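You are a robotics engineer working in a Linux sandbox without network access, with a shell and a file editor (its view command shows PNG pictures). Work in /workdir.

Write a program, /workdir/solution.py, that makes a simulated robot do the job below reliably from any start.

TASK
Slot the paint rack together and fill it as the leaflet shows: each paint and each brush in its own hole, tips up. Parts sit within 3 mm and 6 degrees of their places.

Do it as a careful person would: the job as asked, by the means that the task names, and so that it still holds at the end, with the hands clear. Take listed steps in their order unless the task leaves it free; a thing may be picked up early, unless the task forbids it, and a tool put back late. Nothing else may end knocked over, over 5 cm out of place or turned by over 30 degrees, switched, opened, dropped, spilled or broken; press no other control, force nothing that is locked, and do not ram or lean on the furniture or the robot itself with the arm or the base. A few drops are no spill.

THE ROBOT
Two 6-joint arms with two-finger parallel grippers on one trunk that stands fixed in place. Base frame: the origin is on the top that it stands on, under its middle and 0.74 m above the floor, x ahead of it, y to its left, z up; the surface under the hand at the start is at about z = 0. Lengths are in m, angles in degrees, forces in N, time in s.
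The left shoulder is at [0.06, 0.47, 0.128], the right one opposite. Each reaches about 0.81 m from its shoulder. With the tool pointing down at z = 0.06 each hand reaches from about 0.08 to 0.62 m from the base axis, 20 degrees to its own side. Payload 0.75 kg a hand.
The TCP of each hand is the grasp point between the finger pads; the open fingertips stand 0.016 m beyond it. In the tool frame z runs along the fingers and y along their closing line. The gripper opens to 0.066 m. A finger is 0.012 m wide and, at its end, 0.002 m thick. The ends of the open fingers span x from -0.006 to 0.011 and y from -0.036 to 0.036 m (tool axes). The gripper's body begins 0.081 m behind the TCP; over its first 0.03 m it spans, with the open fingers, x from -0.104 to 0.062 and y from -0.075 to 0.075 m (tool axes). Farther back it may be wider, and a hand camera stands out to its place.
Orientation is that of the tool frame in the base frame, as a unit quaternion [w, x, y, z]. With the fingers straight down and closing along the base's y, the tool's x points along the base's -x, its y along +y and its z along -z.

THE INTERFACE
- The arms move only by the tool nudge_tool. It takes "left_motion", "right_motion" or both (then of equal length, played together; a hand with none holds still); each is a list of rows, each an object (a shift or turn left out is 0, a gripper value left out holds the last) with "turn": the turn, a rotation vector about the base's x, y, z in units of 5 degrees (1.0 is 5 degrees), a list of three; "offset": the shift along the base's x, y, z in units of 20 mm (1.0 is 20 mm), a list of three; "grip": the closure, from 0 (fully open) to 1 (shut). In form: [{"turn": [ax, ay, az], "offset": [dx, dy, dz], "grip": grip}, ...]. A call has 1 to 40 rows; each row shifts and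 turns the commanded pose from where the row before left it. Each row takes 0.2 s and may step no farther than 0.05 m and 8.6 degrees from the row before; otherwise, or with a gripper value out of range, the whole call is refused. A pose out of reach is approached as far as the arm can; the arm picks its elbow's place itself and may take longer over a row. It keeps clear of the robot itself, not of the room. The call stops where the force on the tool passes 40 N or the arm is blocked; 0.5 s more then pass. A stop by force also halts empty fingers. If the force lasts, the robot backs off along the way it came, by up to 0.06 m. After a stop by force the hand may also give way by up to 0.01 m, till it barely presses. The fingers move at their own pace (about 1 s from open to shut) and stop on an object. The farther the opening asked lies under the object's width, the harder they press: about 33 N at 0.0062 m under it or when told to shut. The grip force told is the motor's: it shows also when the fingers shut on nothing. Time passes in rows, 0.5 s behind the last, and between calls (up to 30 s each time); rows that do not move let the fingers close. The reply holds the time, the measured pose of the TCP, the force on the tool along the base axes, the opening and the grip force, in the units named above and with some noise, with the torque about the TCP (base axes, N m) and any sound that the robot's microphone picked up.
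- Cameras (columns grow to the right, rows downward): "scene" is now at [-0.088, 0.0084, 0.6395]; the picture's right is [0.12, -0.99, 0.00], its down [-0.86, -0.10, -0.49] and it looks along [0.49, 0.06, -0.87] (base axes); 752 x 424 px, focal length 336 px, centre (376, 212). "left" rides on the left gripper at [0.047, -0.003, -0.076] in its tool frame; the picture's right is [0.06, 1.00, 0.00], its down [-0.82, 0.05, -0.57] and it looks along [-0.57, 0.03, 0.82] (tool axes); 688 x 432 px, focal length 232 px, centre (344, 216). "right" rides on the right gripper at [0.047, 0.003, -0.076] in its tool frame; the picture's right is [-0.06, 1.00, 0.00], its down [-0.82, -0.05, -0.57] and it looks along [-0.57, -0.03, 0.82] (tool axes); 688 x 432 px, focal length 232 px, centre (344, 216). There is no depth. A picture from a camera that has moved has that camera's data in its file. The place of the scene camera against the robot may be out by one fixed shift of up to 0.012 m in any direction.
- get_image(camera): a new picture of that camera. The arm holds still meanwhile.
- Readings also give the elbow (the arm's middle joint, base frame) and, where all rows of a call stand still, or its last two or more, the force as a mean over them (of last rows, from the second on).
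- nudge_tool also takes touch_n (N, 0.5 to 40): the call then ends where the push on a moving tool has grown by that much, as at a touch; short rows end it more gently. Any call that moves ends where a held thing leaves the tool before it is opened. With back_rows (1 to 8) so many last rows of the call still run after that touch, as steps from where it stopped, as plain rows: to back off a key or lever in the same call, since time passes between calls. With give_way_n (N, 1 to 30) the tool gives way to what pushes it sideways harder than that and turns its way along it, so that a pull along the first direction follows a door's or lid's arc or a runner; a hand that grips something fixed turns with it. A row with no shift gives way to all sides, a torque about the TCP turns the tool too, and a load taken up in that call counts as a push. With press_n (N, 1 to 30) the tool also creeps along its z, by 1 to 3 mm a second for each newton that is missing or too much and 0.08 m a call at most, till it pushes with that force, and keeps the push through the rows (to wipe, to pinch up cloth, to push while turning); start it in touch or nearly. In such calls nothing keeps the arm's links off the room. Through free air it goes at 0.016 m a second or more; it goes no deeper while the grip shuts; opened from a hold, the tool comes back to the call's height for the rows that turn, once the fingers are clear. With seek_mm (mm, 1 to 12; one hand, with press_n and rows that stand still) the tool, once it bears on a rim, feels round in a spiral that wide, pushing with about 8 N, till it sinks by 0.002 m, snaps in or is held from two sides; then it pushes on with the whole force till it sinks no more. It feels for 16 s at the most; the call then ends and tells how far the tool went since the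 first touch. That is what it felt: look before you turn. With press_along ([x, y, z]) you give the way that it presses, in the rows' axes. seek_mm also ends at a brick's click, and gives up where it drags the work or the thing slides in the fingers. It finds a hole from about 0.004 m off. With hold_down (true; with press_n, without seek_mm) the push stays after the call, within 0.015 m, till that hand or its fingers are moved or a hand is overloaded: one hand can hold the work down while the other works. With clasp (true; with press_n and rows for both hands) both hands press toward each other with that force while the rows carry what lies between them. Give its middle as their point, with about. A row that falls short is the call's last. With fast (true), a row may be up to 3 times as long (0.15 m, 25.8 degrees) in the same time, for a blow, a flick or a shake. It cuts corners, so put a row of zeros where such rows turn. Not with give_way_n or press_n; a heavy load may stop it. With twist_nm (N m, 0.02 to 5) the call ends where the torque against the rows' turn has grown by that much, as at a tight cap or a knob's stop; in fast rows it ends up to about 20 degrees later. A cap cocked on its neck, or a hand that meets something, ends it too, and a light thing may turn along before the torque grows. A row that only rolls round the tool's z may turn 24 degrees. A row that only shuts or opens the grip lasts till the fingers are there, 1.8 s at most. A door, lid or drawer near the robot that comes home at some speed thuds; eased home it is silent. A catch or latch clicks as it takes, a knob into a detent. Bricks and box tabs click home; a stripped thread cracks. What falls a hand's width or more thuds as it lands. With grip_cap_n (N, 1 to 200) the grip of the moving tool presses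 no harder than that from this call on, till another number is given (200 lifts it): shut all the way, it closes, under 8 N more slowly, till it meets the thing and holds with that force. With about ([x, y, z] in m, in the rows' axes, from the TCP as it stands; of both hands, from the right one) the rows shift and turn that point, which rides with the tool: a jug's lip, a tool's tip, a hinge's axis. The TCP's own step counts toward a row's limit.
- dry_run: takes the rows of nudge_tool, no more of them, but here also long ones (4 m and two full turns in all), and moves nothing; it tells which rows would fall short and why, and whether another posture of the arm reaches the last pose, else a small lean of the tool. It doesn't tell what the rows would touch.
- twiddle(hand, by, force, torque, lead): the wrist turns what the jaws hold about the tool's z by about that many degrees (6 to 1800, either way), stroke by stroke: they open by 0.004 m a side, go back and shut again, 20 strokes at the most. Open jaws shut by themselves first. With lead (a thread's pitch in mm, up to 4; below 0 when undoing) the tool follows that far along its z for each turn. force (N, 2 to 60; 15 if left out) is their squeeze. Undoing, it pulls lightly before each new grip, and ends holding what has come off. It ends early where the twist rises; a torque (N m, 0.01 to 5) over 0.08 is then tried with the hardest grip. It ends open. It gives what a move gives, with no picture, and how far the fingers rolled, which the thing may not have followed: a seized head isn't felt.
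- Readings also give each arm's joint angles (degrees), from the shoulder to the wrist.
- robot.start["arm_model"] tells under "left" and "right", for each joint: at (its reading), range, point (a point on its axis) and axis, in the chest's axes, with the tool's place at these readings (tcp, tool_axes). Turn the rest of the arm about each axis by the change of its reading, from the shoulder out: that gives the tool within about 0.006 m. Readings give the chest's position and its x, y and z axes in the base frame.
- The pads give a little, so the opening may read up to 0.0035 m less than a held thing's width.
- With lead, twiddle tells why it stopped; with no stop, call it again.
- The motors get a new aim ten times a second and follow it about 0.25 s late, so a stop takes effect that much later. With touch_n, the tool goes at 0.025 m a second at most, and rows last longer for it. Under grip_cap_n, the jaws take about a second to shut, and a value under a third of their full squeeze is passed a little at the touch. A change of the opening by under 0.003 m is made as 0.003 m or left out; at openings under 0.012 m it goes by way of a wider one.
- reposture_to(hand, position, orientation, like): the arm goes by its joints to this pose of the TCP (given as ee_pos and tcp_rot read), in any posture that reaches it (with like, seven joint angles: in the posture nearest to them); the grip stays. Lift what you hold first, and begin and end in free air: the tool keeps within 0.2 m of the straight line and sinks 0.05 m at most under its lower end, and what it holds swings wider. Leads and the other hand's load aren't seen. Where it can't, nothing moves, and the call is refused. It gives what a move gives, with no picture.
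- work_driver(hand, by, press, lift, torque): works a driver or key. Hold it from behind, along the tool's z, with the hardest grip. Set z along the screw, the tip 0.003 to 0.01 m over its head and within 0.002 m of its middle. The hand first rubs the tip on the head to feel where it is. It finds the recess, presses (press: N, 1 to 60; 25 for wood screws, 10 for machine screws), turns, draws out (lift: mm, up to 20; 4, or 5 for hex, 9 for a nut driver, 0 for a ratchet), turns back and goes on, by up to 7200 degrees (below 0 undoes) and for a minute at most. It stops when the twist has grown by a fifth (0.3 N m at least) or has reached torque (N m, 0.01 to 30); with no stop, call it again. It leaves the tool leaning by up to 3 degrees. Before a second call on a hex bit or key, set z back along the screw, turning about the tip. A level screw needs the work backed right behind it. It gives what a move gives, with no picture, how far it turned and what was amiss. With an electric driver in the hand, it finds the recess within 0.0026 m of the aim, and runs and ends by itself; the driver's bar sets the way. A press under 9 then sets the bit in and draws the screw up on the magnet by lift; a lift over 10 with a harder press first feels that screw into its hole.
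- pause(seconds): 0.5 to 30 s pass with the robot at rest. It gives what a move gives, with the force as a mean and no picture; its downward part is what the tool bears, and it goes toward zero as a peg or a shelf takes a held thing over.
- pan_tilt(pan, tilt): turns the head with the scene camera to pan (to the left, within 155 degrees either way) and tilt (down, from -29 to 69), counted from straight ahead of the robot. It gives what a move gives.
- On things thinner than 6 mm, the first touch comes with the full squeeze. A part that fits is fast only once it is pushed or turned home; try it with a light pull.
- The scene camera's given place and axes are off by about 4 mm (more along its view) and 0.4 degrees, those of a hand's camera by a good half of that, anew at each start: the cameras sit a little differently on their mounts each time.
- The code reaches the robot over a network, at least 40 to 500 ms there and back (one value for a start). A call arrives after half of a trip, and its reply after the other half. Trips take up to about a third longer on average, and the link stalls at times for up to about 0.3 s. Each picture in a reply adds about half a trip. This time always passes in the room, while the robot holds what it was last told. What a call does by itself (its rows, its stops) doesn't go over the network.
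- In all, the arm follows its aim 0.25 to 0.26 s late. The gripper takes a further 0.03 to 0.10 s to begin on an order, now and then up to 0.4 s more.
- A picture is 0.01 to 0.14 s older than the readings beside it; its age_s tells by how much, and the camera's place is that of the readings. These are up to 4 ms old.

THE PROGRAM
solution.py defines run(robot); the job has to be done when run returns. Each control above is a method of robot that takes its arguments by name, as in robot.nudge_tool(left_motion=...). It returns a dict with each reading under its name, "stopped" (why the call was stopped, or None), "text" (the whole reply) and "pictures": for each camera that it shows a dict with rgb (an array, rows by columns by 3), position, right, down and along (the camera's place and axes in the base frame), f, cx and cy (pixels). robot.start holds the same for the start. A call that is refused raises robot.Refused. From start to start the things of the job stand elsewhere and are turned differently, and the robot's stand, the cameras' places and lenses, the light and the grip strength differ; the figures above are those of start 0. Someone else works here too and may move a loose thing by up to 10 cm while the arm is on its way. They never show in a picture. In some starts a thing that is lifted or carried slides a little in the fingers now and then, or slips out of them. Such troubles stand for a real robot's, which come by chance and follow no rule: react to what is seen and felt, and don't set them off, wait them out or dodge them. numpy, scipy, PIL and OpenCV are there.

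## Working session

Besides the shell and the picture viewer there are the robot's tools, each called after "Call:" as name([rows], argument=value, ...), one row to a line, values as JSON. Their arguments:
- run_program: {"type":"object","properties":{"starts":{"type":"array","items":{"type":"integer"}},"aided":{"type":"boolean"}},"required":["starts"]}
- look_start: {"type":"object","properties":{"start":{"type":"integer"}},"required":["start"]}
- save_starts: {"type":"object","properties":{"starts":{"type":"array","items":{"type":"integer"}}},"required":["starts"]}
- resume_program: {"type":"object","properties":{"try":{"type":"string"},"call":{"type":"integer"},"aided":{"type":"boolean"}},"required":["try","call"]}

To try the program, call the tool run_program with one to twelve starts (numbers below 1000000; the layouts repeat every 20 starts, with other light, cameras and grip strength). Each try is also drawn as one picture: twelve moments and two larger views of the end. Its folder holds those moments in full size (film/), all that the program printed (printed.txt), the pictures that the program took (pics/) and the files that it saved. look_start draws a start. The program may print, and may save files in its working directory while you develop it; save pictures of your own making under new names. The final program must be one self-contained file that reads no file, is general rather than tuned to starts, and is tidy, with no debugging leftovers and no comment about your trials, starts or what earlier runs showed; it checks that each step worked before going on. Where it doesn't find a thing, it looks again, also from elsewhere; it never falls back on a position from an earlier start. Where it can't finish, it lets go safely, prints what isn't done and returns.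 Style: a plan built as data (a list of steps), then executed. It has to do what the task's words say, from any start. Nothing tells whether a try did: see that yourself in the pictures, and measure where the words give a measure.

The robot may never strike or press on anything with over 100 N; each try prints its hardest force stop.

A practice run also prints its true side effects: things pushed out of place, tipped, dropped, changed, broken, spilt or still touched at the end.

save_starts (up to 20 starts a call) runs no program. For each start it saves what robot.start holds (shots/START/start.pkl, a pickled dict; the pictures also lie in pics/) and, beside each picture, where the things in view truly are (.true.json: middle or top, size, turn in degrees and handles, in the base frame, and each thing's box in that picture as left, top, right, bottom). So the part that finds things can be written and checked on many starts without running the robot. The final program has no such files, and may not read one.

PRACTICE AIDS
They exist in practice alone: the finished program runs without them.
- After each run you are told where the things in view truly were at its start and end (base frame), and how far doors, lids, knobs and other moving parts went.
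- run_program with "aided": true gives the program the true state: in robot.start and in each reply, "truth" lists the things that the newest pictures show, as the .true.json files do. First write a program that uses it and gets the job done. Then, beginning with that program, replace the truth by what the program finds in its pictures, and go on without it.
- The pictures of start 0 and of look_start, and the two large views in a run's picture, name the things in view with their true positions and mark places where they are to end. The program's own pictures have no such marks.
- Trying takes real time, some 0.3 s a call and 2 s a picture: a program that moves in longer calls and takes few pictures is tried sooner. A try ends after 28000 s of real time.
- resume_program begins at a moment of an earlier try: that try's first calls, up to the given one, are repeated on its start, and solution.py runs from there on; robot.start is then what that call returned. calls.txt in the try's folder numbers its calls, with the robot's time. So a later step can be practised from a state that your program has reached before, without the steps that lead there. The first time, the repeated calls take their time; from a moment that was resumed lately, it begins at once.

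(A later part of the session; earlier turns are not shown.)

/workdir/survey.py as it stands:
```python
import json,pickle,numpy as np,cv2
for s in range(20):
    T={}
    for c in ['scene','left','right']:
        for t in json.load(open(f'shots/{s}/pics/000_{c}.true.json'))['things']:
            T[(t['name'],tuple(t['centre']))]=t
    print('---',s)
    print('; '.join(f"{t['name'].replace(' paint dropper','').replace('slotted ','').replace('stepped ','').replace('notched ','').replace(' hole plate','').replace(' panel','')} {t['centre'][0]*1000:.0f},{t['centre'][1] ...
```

Call:
run_program(starts=[0], aided=true)

```text
start 0: the program ran to its end; ended at 21 s after 14 calls; force stops 0; side effects: none; picture: runs/003_start0/film.png
truly, at the start (base frame, m): slotted rack base middle [0.267, -0.019, 0.011], turned -87.0 degrees; riser block middle [0.022, -0.143, 0.015], turned 64.0 degrees; stepped side panel middle [0.315, 0.213, 0.046], turned -166.0 degrees; stepped side panel middle [0.274, 0.203, 0.046], turned -166.0 degrees; notched back panel middle [0.356, 0.223, 0.055], turned -76.0 degrees; upper hole plate middle [0.426, -0.127, 0.003], turned 84.0 degrees; lower hole plate middle [0.357, -0.342, 0.017], turned 53.0 degrees; black paint dropper middle [0.26, 0.363, 0.04], turned -143.0 degrees; grey paint dropper middle [0.116, -0.094, 0.04], turned -83.0 degrees; white paint dropper middle [0.466, 0.004, 0.04], turned 92.0 degrees; yellow paint dropper middle [0.089, 0.286, 0.04], turned 84.0 degrees; brown paint dropper middle [0.397, 0.027, 0.04], turned -99.0 degrees; green paint dropper middle [0.131, 0.186, 0.04], turned 13.0 degrees; short orange brush middle [0.494, -0.339, 0.074], turned -113.0 degrees; short teal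 brush middle [0.514, -0.291, 0.074], turned -113.0 degrees; slotted parts holder middle [0.315, 0.213, 0.013], turned -76.0 degrees
truly, at the end (base frame, m): slotted rack base middle [0.267, -0.019, 0.011], turned -87.0 degrees; riser block middle [0.022, -0.143, 0.015], turned 64.0 degrees; stepped side panel middle [0.315, 0.213, 0.046], turned -166.0 degrees; stepped side panel middle [0.274, 0.203, 0.046], turned -166.0 degrees; notched back panel middle [0.356, 0.223, 0.055], turned -76.0 degrees; upper hole plate middle [0.426, -0.127, 0.003], turned 84.0 degrees; lower hole plate middle [0.357, -0.342, 0.017], turned 53.0 degrees; black paint dropper middle [0.26, 0.363, 0.04], turned -143.0 degrees; grey paint dropper middle [0.116, -0.094, 0.04], turned -83.0 degrees; white paint dropper middle [0.466, 0.004, 0.04], turned 92.0 degrees; yellow paint dropper middle [0.089, 0.286, 0.04], turned 84.0 degrees; brown paint dropper middle [0.397, 0.027, 0.04], turned -99.0 degrees; green paint dropper middle [0.131, 0.186, 0.04], turned 13.0 degrees; short orange brush middle [0.494, -0.339, 0.074], turned -113.0 degrees; short teal brush middle [0.514, -0.291, 0.074], turned -113.0 degrees; slotted parts holder middle [0.315, 0.213, 0.013], turned -76.0 degrees
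0.494, -0.339, 0.074], 'size': [0.011, 0.011, 0.148], 'yaw': -113.0, 'tilt': 0, 'foot_top_z': [0.0, 0.148]}, {'name': 'short teal brush', 'centre': [0.514, -0.291, 0.074], 'size': [0.011, 0.011, 0.148], 'yaw': -113.0, 'tilt': 0, 'foot_top_z': [0.0, 0.148]}, {'name': 'slotted parts holder', 'centre': [0.315, 0.213, 0.013], 'size': [0.11, 0.128, 0.025], 'yaw': -76.0, 'tilt': 0, 'foot_top_z': [0.0, 0.025]}]
left cmd [0.25 0.3  0.27] err [ 3.3 -2.1  3.6] [-0.34 -0.11  0.  ] None [] 2.3 0.78
time: 2.3
left_ee_pos: [0.2533, 0.2979, 0.2736]
left_tcp_rot: [0.001, 0.0, 1.0, -0.003]
left_wrist_force: [5.8, -4.6, 4.0]
left_ft_torque: [-0.13, -0.3, 0.02]
left_width: 0.066
left_gripper_force: 0.1
left_joint angles: [41.6, -18.6, 0.0, 100.6, 0.2, 97.8, 41.5]
left_elbow: [0.0312, 0.4961, 0.431]
right_ee_pos: [0.3219, -0.1446, 0.2375]
right_tcp_rot: [-0.004, -0.002, 1.0, -0.004]
right_wrist_force: [4.0, 5.3, 4.6]
right_ft_torque: [-0.23, 0.21, -0.01]
right_width: 0.066
right_gripper_force: 0.1
right_joint angles: [51.1, 12.2, 0.0, 72.3, 0.1, 96.2, 50.9]
right_elbow: [0.136, -0.375, 0.4091]
left joints allow a turn about the tool's z of: [210.0, -130.0]
chest position: [-0.0001, -0.0, 0.128]
chest axes: [[1.0, 0.0, 0.0], [0.0, 1.0, 0.0], [0.0, 0.0, 1.0]]
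head pan, tilt: [6.7, 60.5]
['stopped', 'text', 'time', 'left_ee_pos', 'left_tcp_rot', 'left_wrist_force', 'left_ft_torque', 'left_width', 'left_gripper_force', 'left_joint angles', 'left_elbow', 'right_ee_pos', 'right_tcp_rot', 'right_wrist_force', 'right_ft_torque', 'right_width', 'right_gripper_force', 'right_joint angles', 'right_elbow', "left joints allow a turn about the tool's z of", 'chest position', 'chest axes', 'head pan, tilt', 'truth', 'pictures']
right cmd [ 0.35 -0.05  0.25] err [-2.9 -2.2 -0.5] [-0.68  0.45  0.63] None [] 4.3 0.68
pic right 0.64
taken ['stopped', 'text', 'taken', 'truth', 'pictures']
right cmd [0.46 0.07 0.25] err [-31.2 -30.4  -2. ] [-0.01  5.56  0.77] None [] 6.7 0.79
pic right 0.72
right cmd [ 0.46 -0.1   0.25] err [-30.  -28.3  -7.3] [-0.67  6.07  0.3 ] None [] 9.4 0.92
pic right 0.56
right cmd [ 0.5  -0.1   0.16] err [-32.4 -38.4  -2.6] [-0.23  5.56  0.28] None [] 11.6 0.64
pic right 0.57
right cmd [0.5  0.07 0.17] err [-31.2 -51.3 -12.5] [-0.73  5.92  0.34] None [] 14.3 0.83
pic right 0.55
right cmd [ 0.4  -0.1   0.25] err [-28.5 -46.2  -7. ] [-0.27  5.41  0.19] None [] 17.3 0.9
right cmd [ 0.25 -0.4   0.27] err [-28.1 -51.2   4.8] [ 0.8   5.04 -0.34] None [] 20.5 1.26
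pic scene 0.65
```

```bash
cd /workdir; ls -R runs/003_start0; cat runs/003_start0/calls.txt | cut -c1-200; head -c 300 runs/003_start0/printed.txt; python3 -c "
import pickle,numpy as np,cv2
L=pickle.load(open('runs/003_start0/log.pkl','rb'))
a=[cv2.resize(r['pictures']['right']['rgb'][::-1,::-1],None,fx=1.3,fy=1.3,interpolation=cv2.INTER_CUBIC) for r in L[:5]]
m=np.vstack([np.hstack(a[1:3]),np.hstack(a[3:5])])
cv2.imwrite('v/a.png',m[:,:,::-1])
"
```

```text
runs/003_start0:
calls.txt
film
film.png
log.pkl
pics
printed.txt
solution.py

runs/003_start0/film:
00_0s.png
01_0s.png
02_7s.png
03_7s.png
04_12s.png
05_12s.png
06_17s.png
07_17s.png
08_21s.png
09_21s.png
10_21s.png
11_21s.png

runs/003_start0/pics:
000_left.json
000_left.png
000_right.json
000_right.png
000_scene.json
000_scene.png
003_right.json
003_right.png
006_right.json
006_right.png
008_right.json
008_right.png
010_right.json
010_right.png
013_right.json
013_right.png
017_scene.json
017_scene.png
1 2.3 s nudge_tool
2 4.3 s nudge_tool
3 4.7 s get_image
4 6.7 s nudge_tool
5 7.1 s get_image
6 9.4 s nudge_tool
7 9.8 s get_image
8 11.6 s nudge_tool
9 11.9 s get_image
10 14.3 s nudge_tool
11 14.6 s get_image
12 17.3 s nudge_tool
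13 20.5 s nudge_tool
14 20.9 s get_image
/workdir/runs/003_start0 3.13.15 (main, Aug  5 2026, 12:25:43) [GCC 15.3.0] 2
[{'name': 'slotted rack base', 'centre': [0.267, -0.019, 0.011], 'size': [0.204, 0.128, 0.022], 'yaw': -87.0, 'tilt': 0, 'foot_top_z': [0.0, 0.022]}, {'name': 'riser block', 'centre': [0.022, -0.143, 0.015], 'size': [0.16,
```

View /workdir/v/a.png

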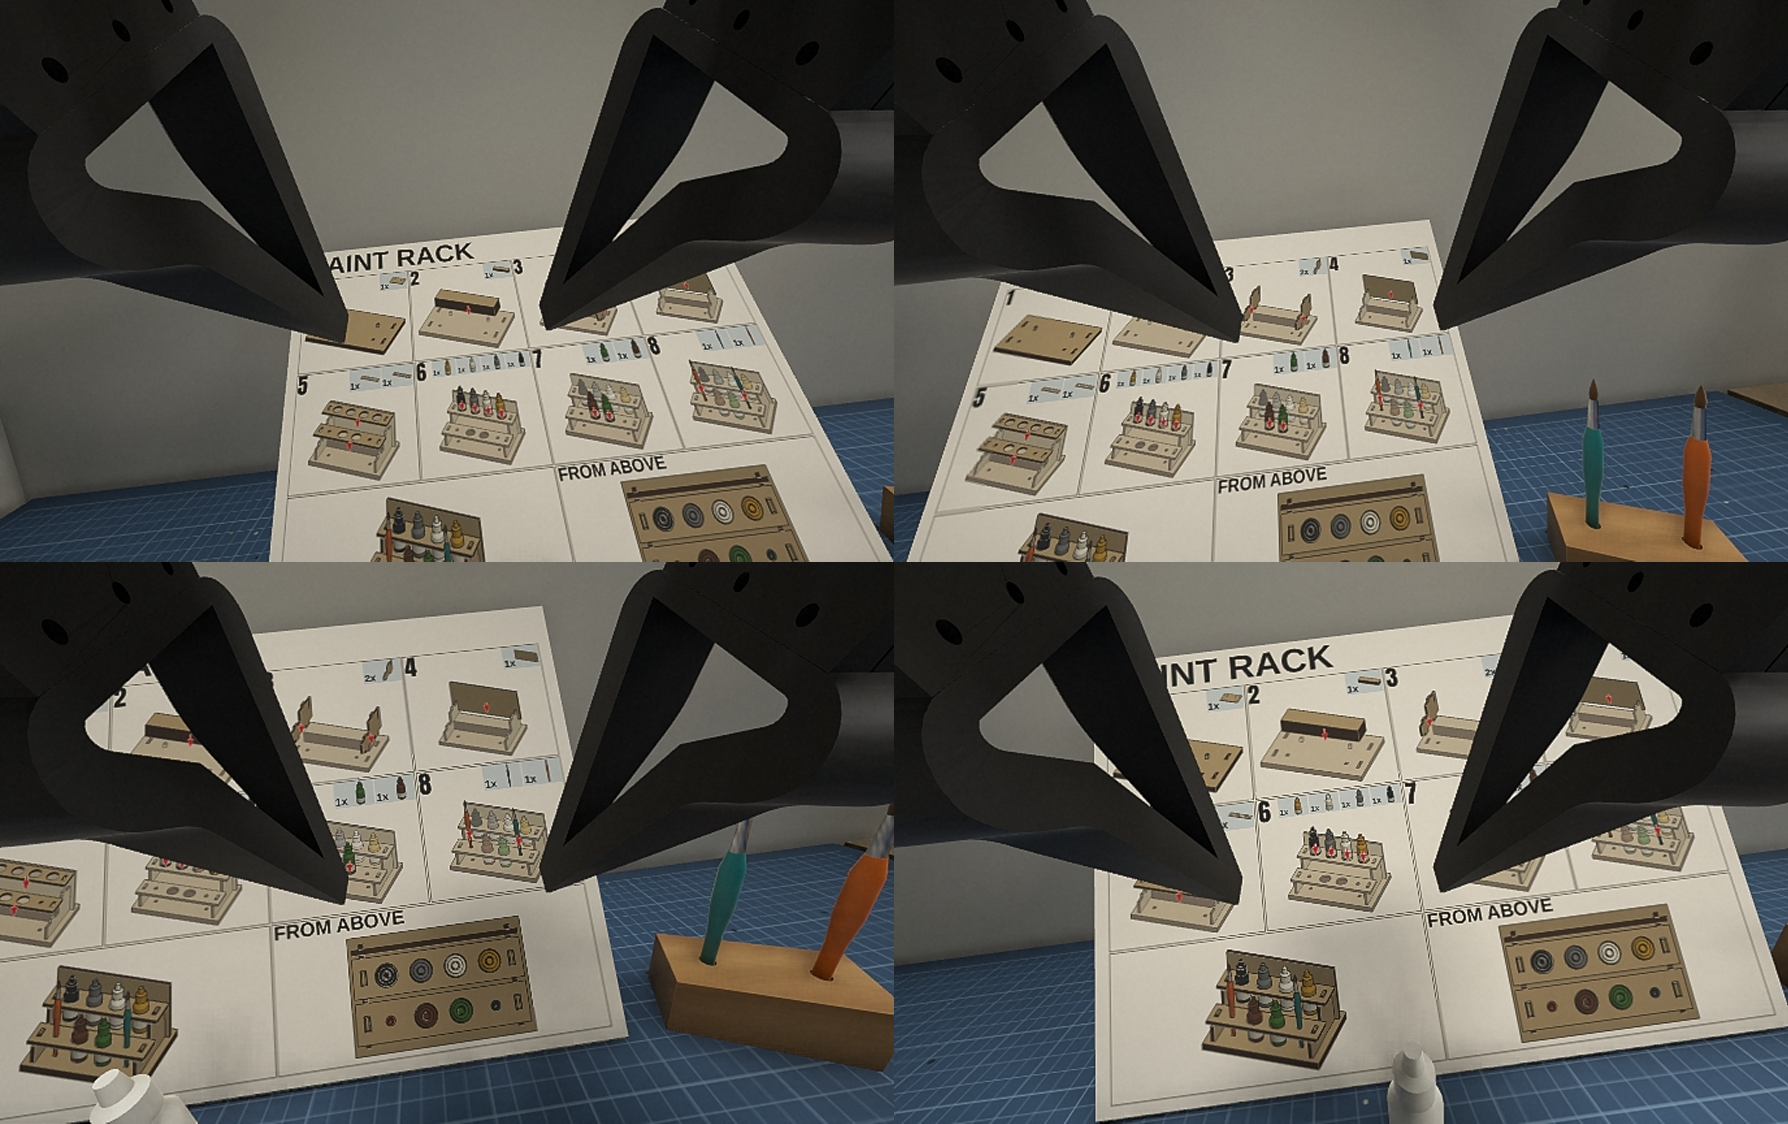

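```bash
cd /workdir; cat > t1.py <<'E'
import pickle,numpy as np,cv2,json
out=[]
for s in range(20):
    d=pickle.load(open(f'shots/{s}/start.pkl','rb'))
    for c in ['scene','right']:
        p=d['pictures'][c]
        im=p['rgb']
        if c=='right': im=im[::-1,::-1]
        if c=='right': out.append(im[40:300,170:520])
m=np.vstack([np.hstack(out[i:i+5]) for i in range(0,20,5)])
cv2.imwrite('v/a.jpg',m[:,:,::-1],[1,92])
for s in (9,16,19,5,2):
  for t in json.load(open(f'shots/{s}/pics/000_scene.true.json'))['things'][-1:]: print(t)
E
python3 t1.py
```

```text
{'name': 'leaflet', 'centre': [0.543, 0.026, 0.133], 'size': [0.42, 0.193, 0.265], 'yaw': -91.0, 'tilt': 0, 'foot_top_z': [0.0, 0.265], 'box': [208, 9, 399, 153]}
{'name': 'leaflet', 'centre': [0.587, -0.013, 0.133], 'size': [0.42, 0.193, 0.265], 'yaw': -91.0, 'tilt': 0, 'foot_top_z': [0.0, 0.265], 'box': [331, 0, 542, 131]}
{'name': 'leaflet', 'centre': [0.577, -0.016, 0.133], 'size': [0.42, 0.193, 0.265], 'yaw': -95.0, 'tilt': 0, 'foot_top_z': [0.0, 0.265], 'box': [319, 0, 503, 136]}
{'name': 'ribbed parts rest', 'centre': [0.381, -0.22, 0.007], 'size': [0.172, 0.13, 0.014], 'yaw': -90.0, 'tilt': 0, 'foot_top_z': [0.0, 0.014], 'box': [401, 184, 469, 227]}
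{'name': 'brush stand block', 'centre': [0.445, -0.272, 0.02], 'size': [0.044, 0.096, 0.04], 'yaw': -19.0, 'tilt': 0, 'foot_top_z': [0.0, 0.04], 'box': [479, 124, 521, 156]}
```

View /workdir/v/a.jpg

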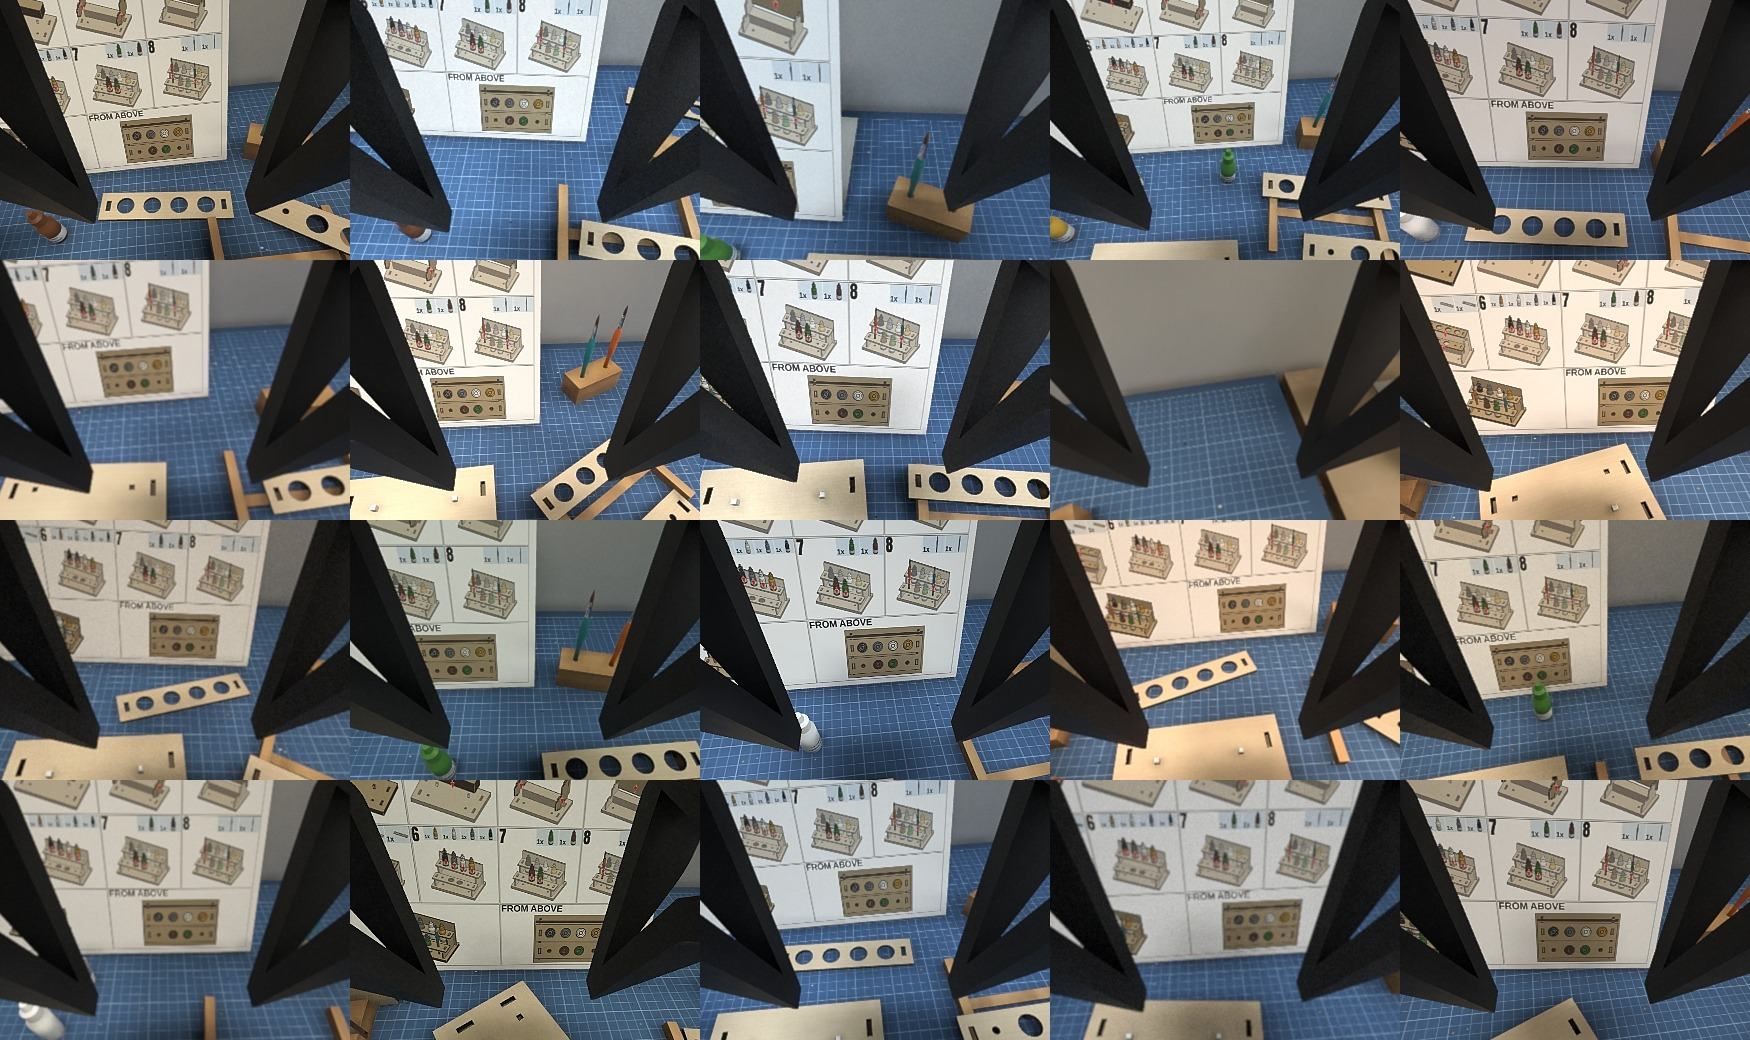

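```bash
cd /workdir
cat > solution.py <<'E'
import numpy as np, pickle, os, sys, time
from scipy.spatial.transform import Rotation as Rot
def Rq(q): return Rot.from_quat([q[1],q[2],q[3],q[0]])
DOWN=Rot.from_matrix(np.diag([-1.,1,-1]))
def ori(yaw=0,pitch=0): return Rot.from_euler('z',yaw,degrees=True)*Rot.from_euler('y',-pitch,degrees=True)*DOWN
def run(robot):
    h='right'
    def show(tag,r): print(tag,r['time'],r[h+'_ee_pos'],r[h+'_tcp_rot'],r[h+'_joint angles'],r[h+'_wrist_force'],r['stopped'])
    show('start',robot.start)
    for i in range(3):
        show('zero',robot.nudge_tool(right_motion=[{}]))
    show('pause',robot.pause(seconds=5))
    show('pause',robot.pause(seconds=20))
    print(robot.dry_run(right_motion=[{'offset':[1,0,0]}]))
    print(robot.dry_run(right_motion=[{'offset':[30,0,0]}]))
    r=robot.reposture_to(hand='right',position=[0.3,-0.1,0.2],orientation=[0,0,1,0]); print(r['text'][-300:]); show('rep',r)
    for i in range(2):
        show('zero',robot.nudge_tool(right_motion=[{}]))
    for ax in (0,2):
      for sg in (1,-1):
        for i in range(6):
            d=[0,0,0]; d[ax]=sg*0.1
            show(f'{ax} {sg}',robot.nudge_tool(right_motion=[{'offset':d}]))
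    show('pause',robot.pause(seconds=5))
    r=robot.pan_tilt(pan=0,tilt=60); print(r['text'][-200:],list(r['pictures']))
E
```

```text
(no output)
```

Call:
run_program(starts=[0], aided=true)

```text
start 0: the program ran to its end; ended at 67 s after 36 calls; force stops 0; side effects: none; picture: runs/004_start0/film.png
truly, at the start (base frame, m): slotted rack base middle [0.267, -0.019, 0.011], turned -87.0 degrees; riser block middle [0.022, -0.143, 0.015], turned 64.0 degrees; stepped side panel middle [0.315, 0.213, 0.046], turned -166.0 degrees; stepped side panel middle [0.274, 0.203, 0.046], turned -166.0 degrees; notched back panel middle [0.356, 0.223, 0.055], turned -76.0 degrees; upper hole plate middle [0.426, -0.127, 0.003], turned 84.0 degrees; lower hole plate middle [0.357, -0.342, 0.017], turned 53.0 degrees; black paint dropper middle [0.26, 0.363, 0.04], turned -143.0 degrees; grey paint dropper middle [0.116, -0.094, 0.04], turned -83.0 degrees; white paint dropper middle [0.466, 0.004, 0.04], turned 92.0 degrees; yellow paint dropper middle [0.089, 0.286, 0.04], turned 84.0 degrees; brown paint dropper middle [0.397, 0.027, 0.04], turned -99.0 degrees; green paint dropper middle [0.131, 0.186, 0.04], turned 13.0 degrees; short orange brush middle [0.494, -0.339, 0.074], turned -113.0 degrees; short teal brush middle [0.514, -0.291, 0.074], turned -113.0 degrees; slotted parts holder middle [0.315, 0.213, 0.013], turned -76.0 degrees
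truly, at the end (base frame, m): slotted rack base middle [0.267, -0.019, 0.011], turned -87.0 degrees; riser block middle [0.022, -0.143, 0.015], turned 64.0 degrees; stepped side panel middle [0.315, 0.213, 0.046], turned -166.0 degrees; stepped side panel middle [0.274, 0.203, 0.046], turned -166.0 degrees; notched back panel middle [0.356, 0.223, 0.055], turned -76.0 degrees; upper hole plate middle [0.426, -0.127, 0.003], turned 84.0 degrees; lower hole plate middle [0.357, -0.342, 0.017], turned 53.0 degrees; black paint dropper middle [0.26, 0.363, 0.04], turned -143.0 degrees; grey paint dropper middle [0.116, -0.094, 0.04], turned -83.0 degrees; white paint dropper middle [0.466, 0.004, 0.04], turned 92.0 degrees; yellow paint dropper middle [0.089, 0.286, 0.04], turned 84.0 degrees; brown paint dropper middle [0.397, 0.027, 0.04], turned -99.0 degrees; green paint dropper middle [0.131, 0.186, 0.04], turned 13.0 degrees; short orange brush middle [0.494, -0.339, 0.074], turned -113.0 degrees; short teal brush middle [0.514, -0.291, 0.074], turned -113.0 degrees; slotted parts holder middle [0.315, 0.213, 0.013], turned -76.0 degrees
.4 [0.3093, -0.1009, 0.1937] [-0.005, -0.003, 1.0, -0.006] [56.0, 17.8, 0.0, 72.6, 0.0, 90.5, 55.7] [-2.7, -3.7, -2.0] None
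0 -1 43.5 [0.3068, -0.0992, 0.1935] [-0.005, -0.003, 1.0, -0.006] [56.3, 17.8, 0.0, 72.6, 0.0, 90.5, 56.0] [2.0, 4.2, 1.8] None
0 -1 44.5 [0.3061, -0.0996, 0.1924] [-0.005, -0.003, 1.0, -0.008] [56.4, 17.8, 0.0, 72.8, 0.0, 90.5, 56.1] [6.2, 7.3, 4.1] None
0 -1 45.5 [0.3034, -0.0994, 0.1907] [-0.007, -0.003, 1.0, -0.01] [56.7, 17.8, 0.0, 73.2, 0.0, 90.5, 56.3] [6.1, 9.0, 4.6] None
0 -1 46.6 [0.3023, -0.0987, 0.1903] [-0.007, -0.003, 1.0, -0.01] [56.8, 17.8, 0.0, 73.2, 0.0, 90.4, 56.5] [6.3, 9.8, 3.5] None
2 1 47.6 [0.3018, -0.0991, 0.19] [-0.008, -0.002, 1.0, -0.011] [56.9, 17.8, 0.0, 73.3, 0.0, 90.4, 56.6] [6.8, 8.2, 1.6] None
2 1 48.7 [0.3013, -0.0996, 0.19] [-0.009, -0.002, 1.0, -0.013] [56.9, 17.8, 0.0, 73.3, 0.0, 90.7, 56.6] [1.6, 1.6, -2.4] None
2 1 49.8 [0.3006, -0.1002, 0.1914] [-0.01, -0.002, 1.0, -0.015] [56.9, 17.7, 0.0, 73.1, 0.0, 91.1, 56.6] [-1.3, -1.5, -5.4] None
2 1 50.8 [0.3007, -0.1005, 0.192] [-0.01, -0.002, 1.0, -0.015] [56.9, 17.7, 0.0, 73.0, 0.0, 91.3, 56.6] [-0.4, -1.3, -6.2] None
2 1 51.8 [0.3004, -0.1006, 0.1946] [-0.01, -0.002, 1.0, -0.015] [56.9, 17.7, 0.0, 72.6, 0.0, 91.8, 56.6] [-0.7, -1.0, -6.4] None
2 1 52.8 [0.3005, -0.1006, 0.196] [-0.01, -0.002, 1.0, -0.015] [56.9, 17.7, 0.0, 72.3, 0.0, 92.1, 56.6] [-0.7, -0.8, -6.9] None
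2 -1 53.9 [0.3004, -0.1005, 0.1964] [-0.01, -0.002, 1.0, -0.015] [57.0, 17.7, 0.0, 72.3, 0.0, 92.1, 56.7] [-0.2, -0.9, -4.6] None
2 -1 55.0 [0.3007, -0.0999, 0.1965] [-0.009, -0.002, 1.0, -0.012] [57.0, 17.6, 0.0, 72.3, 0.0, 91.9, 56.7] [5.7, 9.4, 3.5] None
2 -1 56.0 [0.301, -0.0994, 0.1965] [-0.008, -0.002, 1.0, -0.011] [57.0, 17.6, 0.0, 72.3, 0.0, 91.7, 56.7] [4.0, 6.1, 2.1] None
2 -1 57.1 [0.3009, -0.0995, 0.1941] [-0.008, -0.002, 1.0, -0.011] [57.0, 17.6, 0.0, 72.8, 0.0, 91.2, 56.7] [6.3, 9.1, 3.5] None
2 -1 58.2 [0.3008, -0.0998, 0.1913] [-0.008, -0.002, 1.0, -0.012] [57.0, 17.6, 0.0, 73.4, 0.0, 90.7, 56.7] [7.6, 11.3, 4.7] None
2 -1 59.2 [0.3011, -0.0991, 0.1909] [-0.007, -0.002, 1.0, -0.01] [57.0, 17.6, 0.0, 73.5, 0.0, 90.4, 56.7] [5.9, 9.2, 4.0] None
pause 65.0 [0.3008, -0.0994, 0.1905] [-0.007, -0.002, 1.0, -0.01] [57.0, 17.5, 0.0, 73.6, 0.0, 90.3, 56.7] [4.0, 6.3, 2.6] None
.5, 0.0, 73.7, 0.0, 90.3, 56.7]
right_elbow: [0.1399, -0.3469, 0.396]
chest position: [-0.0001, -0.0, 0.128]
chest axes: [[1.0, 0.0, 0.0], [0.0, 1.0, 0.0], [0.0, 0.0, 1.0]]
head pan, tilt: [0.0, 60.0] []
```

```bash
cd /workdir; head -30 runs/004_start0/printed.txt | cut -c1-900
```

```text
start 0.0 [0.3217, -0.1448, 0.2379] [-0.004, -0.002, 1.0, -0.005] [51.1, 12.2, 0.0, 72.2, 0.1, 96.4, 50.9] [-0.3, -0.7, -0.2] None
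zero 1.4 [0.3219, -0.1446, 0.2376] [-0.004, -0.002, 1.0, -0.004] [51.1, 12.2, 0.0, 72.3, 0.1, 96.2, 50.9] [4.6, 6.0, 4.5] None
zero 2.4 [0.3219, -0.1446, 0.2375] [-0.004, -0.002, 1.0, -0.004] [51.1, 12.2, 0.0, 72.3, 0.1, 96.2, 50.9] [5.4, 5.1, 5.8] None
zero 3.5 [0.3219, -0.1447, 0.2374] [-0.004, -0.002, 1.0, -0.005] [51.1, 12.2, 0.0, 72.4, 0.1, 96.2, 50.9] [4.2, 5.5, 4.0] None
pause 9.3 [0.3217, -0.1449, 0.237] [-0.004, -0.002, 1.0, -0.005] [51.1, 12.2, 0.0, 72.5, 0.1, 96.1, 50.9] [3.0, 2.6, 2.2] None
pause 30.1 [0.3216, -0.1451, 0.2369] [-0.003, -0.002, 1.0, -0.004] [51.1, 12.1, 0.0, 72.6, 0.1, 96.0, 50.9] [1.5, 1.7, 0.5] None
{'stopped': None, 'text': 'every row is in reach', 'every row is in reach': '', 'truth': [{'name': 'slotted rack base', 'centre': [0.267, -0.019, 0.011], 'size': [0.204, 0.128, 0.022], 'yaw': -87.0, 'tilt': 0, 'foot_top_z': [0.0, 0.022]}, {'name': 'riser block', 'centre': [0.022, -0.143, 0.015], 'size': [0.16, 0.04, 0.03], 'yaw': 64.0, 'tilt': 0, 'foot_top_z': [0.0, 0.03]}, {'name': 'stepped side panel', 'centre': [0.315, 0.213, 0.046], 'size': [0.006, 0.112, 0.081], 'yaw': -166.0, 'tilt': 0, 'foot_top_z': [0.005, 0.086]}, {'name': 'stepped side panel', 'centre': [0.274, 0.203, 0.046], 'size': [0.006, 0.112, 0.081], 'yaw': -166.0, 'tilt': 0, 'foot_top_z': [0.005, 0.086]}, {'name': 'notched back panel', 'centre': [0.356, 0.223, 0.055], 'size': [0.196, 0.006, 0.1], 'yaw': -76.0, 'tilt': 0, 'foot_top_z': [0.005, 0.105]}, {'name': 'upper hole plate', 'centre': [0.426, -0.127, 0.003], 'size':
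{'stopped': None, 'text': 'right hand would fall short: row 1 (row 1: the arm is stretched; short by 0.459 m and 0.0 degrees; no clear posture reaches the last pose from here)', 'right hand would fall short': 'row 1 (row 1: the arm is stretched; short by 0.459 m and 0.0 degrees; no clear posture reaches the last pose from here)', 'truth': [{'name': 'slotted rack base', 'centre': [0.267, -0.019, 0.011], 'size': [0.204, 0.128, 0.022], 'yaw': -87.0, 'tilt': 0, 'foot_top_z': [0.0, 0.022]}, {'name': 'riser block', 'centre': [0.022, -0.143, 0.015], 'size': [0.16, 0.04, 0.03], 'yaw': 64.0, 'tilt': 0, 'foot_top_z': [0.0, 0.03]}, {'name': 'stepped side panel', 'centre': [0.315, 0.213, 0.046], 'size': [0.006, 0.112, 0.081], 'yaw': -166.0, 'tilt': 0, 'foot_top_z': [0.005, 0.086]}, {'name': 'stepped side panel', 'centre': [0.274, 0.203, 0.046], 'size': [0.006, 0.112, 0.081], 'yaw': -166.0, 'tilt': 0
rque: [-0.26, 0.14, -0.01]
right_width: 0.066
right_gripper_force: 0.0
right_joint angles: [57.1, 16.4, 0.0, 73.9, 0.1, 90.3, 56.6]
right_elbow: [0.1371, -0.3511, 0.399]
chest position: [-0.0001, -0.0, 0.128]
chest axes: [[1.0, 0.0, 0.0], [0.0, 1.0, 0.0], [0.0, 0.0, 1.0]]
head pan, tilt: [6.7, 60.5]
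rep 32.0 [0.2987, -0.1006, 0.198] [-0.003, -0.004, 1.0, -0.004] [57.1, 16.4, 0.0, 73.9, 0.1, 90.3, 56.6] [1.1, 2.6, 5.2] None
zero 33.0 [0.2989, -0.1003, 0.1973] [-0.003, -0.004, 1.0, -0.004] [57.1, 16.4, 0.0, 73.9, 0.1, 90.2, 56.6] [0.3, 1.1, 4.9] None
zero 34.1 [0.2989, -0.1003, 0.197] [-0.003, -0.004, 1.0, -0.004] [57.1, 16.5, 0.0, 73.9, 0.1, 90.2, 56.6] [-0.7, -0.1, 4.0] None
0 1 35.1 [0.3001, -0.1009, 0.1959] [-0.003, -0.003, 1.0, -0.005] [56.9, 16.6, 0.0, 73.9, 0.0, 90.2, 56.6] [-2.0, -3.9, 0.1] None
0 1 36.1 [0.302, -0.1008, 0.1938] [-0.004, -0.001, 1.0, -0.007] [56.7, 17.0, 0.0, 73.8, 0.0, 90.2, 56.6] [-8.1, -10.4, -5.5] None
0 1 37.2 [0.3037, -0.1017, 0.1936] [-0.004, -0.001, 1.0, -0.007] [56.5, 17.1, 0.0, 73.7, 0.0, 90.2, 56.3] [-6.0, -7.9, -3.0] None
0 1 38.3 [0.3055, -0.1017, 0.1937] [-0.004, -0.001, 1.0, -0.007] [56.3, 17.3, 0.0, 73.4, 0.0, 90.3, 56.1] [-7.3, -10.5, -5.0] None
0 1 39.4 [0.3077, -0.1015, 0.1931] [-0.004, -0.002, 1.0, -0.007] [56.1, 17.6, 0.0, 73.1, 0.0, 90.3, 55.9] [-6.8, -10.6, -6.1] None
0 1 40.4 [0.31, -0.1013, 0.1933] [-0.004, -0.001, 1.0, -0.006] [55.9, 17.8, 0.0, 72.6, 0.0, 90.5, 55.7] [-8.1, -10.4, -5.7] None
0 -1 41.4 [0.3101, -0.1013, 0.1934] [-0.004, -0.001, 1.0, -0.006] [55.9, 17.8, 0.0, 72.6, 0.0, 90.5, 55.7] [-4.6, -6.9, -3.6] None
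0 -1 42.4 [0.3093, -0.1009, 0.1937] [-0.005, -0.003, 1.0, -0.006] [56.0, 17.8, 0.0, 72.6, 0.0, 90.5, 55.7] [-2.7, -3.7, -2.0] None
0 -1 43.5 [0.3068, -0.0992, 0.1935] [-0.005, -0.003, 1.0, -0.006] [56.3, 17.8, 0.0, 72.6, 0.0, 90.5, 56.0] [2.0, 4.2, 1.8] None
0 -1 44.5 [0.3061, -0.0996, 0.1924] [-0.005, -0.003, 1.0, -0.008] [56.4, 17.8, 0.0, 72.8, 0.0, 90.5, 56.1] [6.2, 7.3, 4.1] None
0 -1 45.5 [0.3034, -0.0994, 0.1907] [-0.007, -0.003, 1.0, -0.01] [56.7, 17.8, 0.0, 73.2, 0.0, 90.5, 56.3] [6.1, 9.0, 4.6] None
```

```bash
cd /workdir; mkdir -p dev; cat > dev/ex.py <<'E'
"""exploration helpers (dev only)"""
import numpy as np, pickle, os, sys, time
from scipy.spatial.transform import Rotation as Rot
def Rq(q): return Rot.from_quat([q[1],q[2],q[3],q[0]]).as_matrix()
def rx(a): c,s=np.cos(a),np.sin(a); return np.array([[1,0,0],[0,c,-s],[0,s,c]])
def ry(a): c,s=np.cos(a),np.sin(a); return np.array([[c,0,s],[0,1,0],[-s,0,c]])
def rz(a): c,s=np.cos(a),np.sin(a); return np.array([[c,-s,0],[s,c,0],[0,0,1]])
rad=np.radians; deg=np.degrees
DOWN=np.diag([-1.,1,-1])
def ori(yaw=0,pitch=0,roll=0): return rz(rad(yaw))@ry(rad(-pitch))@rx(rad(roll))@DOWN
SG={'left':-1,'right':1}
L1=np.hypot(.3,.05955); A1=np.arctan2(.05955,.3); L2=.3; L3=.1997
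def sh(h): return np.array([.06,-.47*SG[h],.128])
def fk(h,q):
    s=SG[h]; R=rz(s*q[0]); e=sh(h)+R@ry(q[1]+A1)@[0,0,L1]
    R=R@ry(q[1]+q[2]); w=e+R@[0,0,L2]
    R=R@rz(s*q[3])@ry(q[4])@rz(s*q[5])
    return w+R@[0,0,L3],R
def ik(h,p,R):
    s=SG[h]; w=p-R[:,2]*L3-sh(h); az=np.arctan2(w[1],w[0]); r=np.hypot(w[0],w[1]); d=np.hypot(r,w[2])
    if d>L1+L2-.004: return None
    a=np.arccos((L1**2+d*d-L2**2)/(2*L1*d)); b=np.arccos((L2**2+d*d-L1**2)/(2*L2*d)); t=np.arctan2(r,w[2])
    q1=t-a-A1; q2=t+b-q1
    M=(rz(az)@ry(q1+q2)).T@R
    q4=np.arccos(np.clip(M[2,2],-1,1)); q3=np.arctan2(M[1,2],M[0,2]); q5=np.arctan2(M[2,1],-M[2,0])
    q=np.array([s*az,q1,q2,s*q3,q4,s*q5])
    if np.any(deg(q)<[-172,-101,5,-172,-102,-172]) or np.any(deg(q)>[172,68,175,172,123,172]): return None
    return q
def jr(r,h): return rad(np.delete(r[h+'_joint angles'],2))
CAMP={'left':np.array([.047,-.003,-.076]),'right':np.array([.047,.003,-.076])}
class Ex:
    def __init__(s,robot):
        s.robot=robot; s.last=robot.start; s.log=[]; s.moves=[]
        s.cmd={h:(np.array(robot.start[h+'_ee_pos']),Rq(robot.start[h+'_tcp_rot'])) for h in SG}
    def go(s,h,p,R,step=.03,grip=None,**kw):
        p=np.array(p,float)
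        p0,R0=s.cmd[h]; d=p-p0; w=Rot.from_matrix(R@R0.T).as_rotvec(degrees=True)
        n=int(max(np.linalg.norm(d)/step,np.linalg.norm(w)/7))+1
        qq=[ik(h,p0+d*i/n,Rot.from_rotvec(w*i/n,degrees=True).as_matrix()@R0) for i in range(n+1)]
        if any(q is None for q in qq[1:]) or np.abs(np.diff([q for q in qq if q is not None],axis=0)).max()>1: print('unreachable',h,p); return None
        row={'offset':list(d/n/0.02),'turn':list(w/n/5)}
        if grip is not None: row['grip']=grip
        r=s.robot.nudge_tool(**{h+'_motion':[row]*n},**kw); s.cmd[h]=(p,R); s.last=r
        e=(np.array(r[h+'_ee_pos'])-p)*1000
        if r['stopped'] or np.linalg.norm(e)>15: print(h,'cmd',np.round(p,4),'err',np.round(e,1),r['stopped'])
        s.moves.append((h,p,R,r))
        return r
    def pic(s,c):
        r=s.robot.pause(seconds=.5); s.last=r
        i=s.robot.get_image(camera=c); s.log.append(dict(cam=c,pic=i['pictures'][c],read=r,truth=i.get('truth'),cmd=dict(s.cmd)))
    def view(s,h,target,dist,R,row=-0.45):
        """put target on the ray through picture row (fraction of f) at this distance"""
        ray=np.array([-.57,0,.82])+row*np.array([-.82,0,-.57]); ray/=np.linalg.norm(ray)
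        p=np.array(target)-R@(CAMP[h]+ray*dist)
        if s.go(h,p,R): s.pic(h)
    def save(s): pickle.dump(dict(log=s.log,moves=s.moves,start=s.robot.start),open('log.pkl','wb'))
if __name__=='__main__':
    for k in range(0,20,4):
        d=pickle.load(open(f'/workdir/shots/{k}/start.pkl','rb'))
        for h in SG:
            m=d['arm_model'][h]; q=rad(np.delete(m['at'],2)); p,R=fk(h,q)
            P=d['pictures'][h]; C=np.array([P['right'],P['down'],P['along']]).T
            print(np.round((p-d[h+'_ee_pos'])*1000,1),np.round(deg(ik(h,np.array(d[h+'_ee_pos']),Rq(d[h+'_tcp_rot']))-q),2),np.round(R.T@(P['position']-d[h+'_ee_pos']),4),np.round((R.T@C).T.ravel(),4),P['f'],d['pictures']['scene']['f'],P['cx'],P['cy'])
E
python3 dev/ex.py
cat > solution.py <<'E'
import sys; sys.path.insert(0,'/workdir/dev')
from ex import *
def run(robot):
    e=Ex(robot); T={t['name']:t for t in robot.start['truth']}
    e.go('left',[0.25,0.35,0.27],ori())
    b=np.array(T['slotted rack base']['centre'])
    rng=np.random.default_rng(1)
    for h in ('right','left'):
        s=SG[h]
        for k in range(45):
            for t in range(100):
                p=np.array([rng.uniform(.12,.42),-s*rng.uniform(-.08,.38),rng.uniform(.15,.26)])
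                R=ori(s*rng.uniform(-50,140),rng.uniform(-35,15),rng.uniform(-15,15))
                if ik(h,p,R) is not None and (p[2]>.2 or p[0]<.36 or p[1]>-.18): break
            if e.go(h,p,R): e.pic(h)
        e.go(h,[0.25,-s*0.35,0.27],ori(s*30))
    e.pic('scene')
    e.save()
E
```

```text
[-0.  -0.2  0.1] [ 0.04 -0.08  0.14 -0.12 -0.1  -0.01] [ 0.0478 -0.0031 -0.0757] [ 6.190e-02  9.981e-01  1.000e-04 -8.156e-01  5.070e-02 -5.763e-01
 -5.752e-01  3.570e-02  8.172e-01] 232.1 335.8 344.0 216.0
[ 0.  -0.1  0.1] [ 0.04 -0.08  0.12 -0.05 -0.17  0.07] [ 0.0467  0.0031 -0.0761] [-5.910e-02  9.983e-01  3.000e-04 -8.159e-01 -4.810e-02 -5.762e-01
 -5.752e-01 -3.430e-02  8.173e-01] 232.1 335.8 344.0 216.0
[ 0. -0. -0.] [ 0.04 -0.08  0.11 -0.07 -0.13  0.08] [ 0.047  -0.0019 -0.0755] [ 6.180e-02  9.982e-01  8.000e-04 -8.160e-01  5.100e-02 -5.759e-01
 -5.748e-01  3.500e-02  8.175e-01] 232.1 261.3 344.0 216.0
[-0.  -0.2  0.1] [ 0.01 -0.04  0.09 -0.   -0.13  0.03] [ 0.047   0.0025 -0.0764] [-5.970e-02  9.982e-01  3.000e-04 -8.161e-01 -4.850e-02 -5.759e-01
 -5.749e-01 -3.470e-02  8.176e-01] 232.1 261.3 344.0 216.0
[-0.1 -0.1 -0.1] [ 0.05 -0.04  0.03 -0.11 -0.07  0.02] [ 0.0475 -0.0029 -0.0754] [ 6.000e-02  9.981e-01  5.000e-04 -8.165e-01  4.940e-02 -5.752e-01
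 -5.741e-01  3.410e-02  8.180e-01] 232.1 264.1 344.0 216.0
[-0.2 -0.  -0.1] [-0.01 -0.   -0.01  0.02 -0.03  0.06] [ 0.0467  0.0032 -0.0761] [-6.140e-02  9.981e-01  4.000e-04 -8.164e-01 -4.990e-02 -5.753e-01
 -5.742e-01 -3.560e-02  8.179e-01] 232.1 264.1 344.0 216.0
[ 0.1 -0.2 -0. ] [-0.02 -0.1   0.13  0.01 -0.12 -0.02] [ 0.0474 -0.0034 -0.0755] [ 6.300e-02  9.980e-01 -1.000e-04 -8.159e-01  5.150e-02 -5.759e-01
 -5.748e-01  3.620e-02  8.175e-01] 232.1 308.3 344.0 216.0
[-0.2 -0.2 -0.1] [ 0.01  0.09 -0.16 -0.03  0.09 -0.03] [ 0.0472  0.0029 -0.0758] [-5.850e-02  9.983e-01 -3.000e-04 -8.160e-01 -4.780e-02 -5.762e-01
 -5.751e-01 -3.350e-02  8.174e-01] 232.1 308.3 344.0 216.0
[ 0.1  0.  -0. ] [ 0.05 -0.03  0.03 -0.05 -0.03  0.09] [ 0.0465 -0.0033 -0.0754] [ 0.0618  0.9981 -0.0015 -0.8162  0.0498 -0.5757 -0.5745  0.0368  0.8177] 232.1 344.1 344.0 216.0
[-0.2 -0.1  0.2] [-0.02 -0.02  0.08  0.   -0.11 -0.02] [ 0.0475  0.0028 -0.0764] [-0.0594  0.9983 -0.0015 -0.8165 -0.0494 -0.5752 -0.5742 -0.033   0.818 ] 232.1 344.1 344.0 216.0
```

Call:
run_program(starts=[7], aided=true)

```text
start 7: the program ran to its end; ended at 435 s after 272 calls; force stops 0; side effects: none; picture: runs/005_start7/film.png
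truly, at the start (base frame, m): slotted rack base middle [0.354, -0.009, 0.011], turned -86.0 degrees; riser block middle [0.21, -0.264, 0.015], turned -94.0 degrees; stepped side panel middle [0.35, 0.212, 0.046], turned -180.0 degrees; stepped side panel middle [0.308, 0.212, 0.046], turned -180.0 degrees; notched back panel middle [0.392, 0.212, 0.055], turned -90.0 degrees; upper hole plate middle [0.385, -0.259, 0.017], turned -94.0 degrees; lower hole plate middle [0.058, -0.208, 0.003], turned 76.0 degrees; black paint dropper middle [0.238, 0.122, 0.04], turned 150.0 degrees; grey paint dropper middle [0.289, 0.319, 0.04], turned 62.0 degrees; white paint dropper middle [0.223, -0.052, 0.04], turned -33.0 degrees; yellow paint dropper middle [0.235, 0.354, 0.04], turned -8.0 degrees; brown paint dropper middle [0.225, -0.124, 0.04], turned 128.0 degrees; green paint dropper middle [0.23, 0.183, 0.04], turned -15.0 degrees; short orange brush middle [0.516, -0.354, 0.074], turned -99.0 degrees; short teal brush middle [0.524, -0.303, 0.074], turned -99.0 degrees; slotted parts holder middle [0.35, 0.212, 0.013], turned -90.0 degrees
truly, at the end (base frame, m): slotted rack base middle [0.354, -0.009, 0.011], turned -86.0 degrees; riser block middle [0.21, -0.264, 0.015], turned -94.0 degrees; stepped side panel middle [0.35, 0.212, 0.046], turned -180.0 degrees; stepped side panel middle [0.308, 0.212, 0.046], turned -180.0 degrees; notched back panel middle [0.392, 0.212, 0.055], turned -90.0 degrees; upper hole plate middle [0.385, -0.259, 0.017], turned -94.0 degrees; lower hole plate middle [0.058, -0.208, 0.003], turned 76.0 degrees; black paint dropper middle [0.238, 0.122, 0.04], turned 150.0 degrees; grey paint dropper middle [0.289, 0.319, 0.04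], turned 62.0 degrees; white paint dropper middle [0.223, -0.052, 0.04], turned -33.0 degrees; yellow paint dropper middle [0.235, 0.354, 0.04], turned -8.0 degrees; brown paint dropper middle [0.225, -0.124, 0.04], turned 128.0 degrees; green paint dropper middle [0.23, 0.183, 0.04], turned -15.0 degrees; short orange brush middle [0.516, -0.354, 0.074], turned -99.0 degrees; short teal brush middle [0.524, -0.303, 0.074], turned -99.0 degrees; slotted parts holder middle [0.35, 0.212, 0.013], turned -90.0 degrees
unreachable right [ 0.38841476 -0.11444978  0.21484523]
left cmd [0.2063 0.3629 0.179 ] err [ 41.5  -8.7 -27.2] stopped in row 9 (left hand): the arm was blocked (upper arm on something outside); the commanded pose is now the measured one
left cmd [0.3328 0.2527 0.2386] err [ 42.7 -10.  -27.1] None
left cmd [0.3865 0.3367 0.2494] err [ 43.5 -10.  -26.4] None
left cmd [0.3875 0.1129 0.1791] err [ 42.9  -8.6 -29.2] None
left cmd [0.1822 0.1784 0.2356] err [ 46.9 -12.9 -28.4] None
left cmd [0.3575 0.2307 0.1964] err [ 44.4 -11.  -25.8] None
left cmd [0.1452 0.0638 0.1781] err [ 42.7  -9.6 -27.5] None
left cmd [0.2311 0.0703 0.2289] err [ 45.1 -14.5 -37.2] None
left cmd [0.3863 0.2573 0.1949] err [ 42.5 -11.9 -28.5] None
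left cmd [0.1614 0.1151 0.2088] err [ 45.5 -11.7 -33. ] None
left cmd [0.2441 0.2359 0.1862] err [ 44.1 -11.2 -29.1] None
left cmd [0.2179 0.3546 0.2563] err [ 46.3 -21.9 -35.3] stopped in row 13 (left hand): the arm was blocked (upper arm on something outside); the commanded pose is now the measured one
left cmd [0.4006 0.3349 0.2286] err [ 45.2 -21.6 -36.1] None
left cmd [0.3565 0.1509 0.1749] err [ 43.5 -20.7 -37.7] None
left cmd [0.1732 0.2983 0.183 ] err [ 47.9 -25.8 -37.2] None
left cmd [ 0.1727 -0.0474  0.1582] err [ 45.  -19.2 -40.9] None
left cmd [0.2503 0.3206 0.1922] err [ 47.1 -23.4 -36.4] None
left cmd [0.3377 0.1426 0.2366] err [ 44.9 -22.5 -39.6] None
left cmd [0.3798 0.3408 0.2195] err [ 46.8 -23.3 -42.7] None
left cmd [0.3664 0.075  0.2258] err [ 47.4  -2.  -41.8] None
left cmd [0.3785 0.344  0.2529] err [ 48.4  -5.8 -45.3] None
left cmd [0.1507 0.161  0.2442] err [ 48.   -2.8 -37.6] None
left cmd [0.1857 0.1958 0.2083] err [ 46.8  -4.1 -40.8] None
left cmd [0.1852 0.1487 0.1608] err [ 45.4  -3.4 -34. ] None
left cmd [0.3597 0.3299 0.2576] err [ 44.1  -1.3 -40.3] None
left cmd [0.2509 0.2912 0.1758] err [ 44.9  -4.3 -39.8] None
left cmd [0.3095 0.2971 0.2526] err [ 44.8  -4.  -43.8] None
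left cmd [0.1599 0.1423 0.1894] err [ 46.1   0.5 -39.1] None
left cmd [0.2497 0.328  0.2419] err [ 45.2  -6.1 -37.3] None
left cmd [0.25 0.35 0.27] err [ 45.2  -4.4 -40.8] None
```

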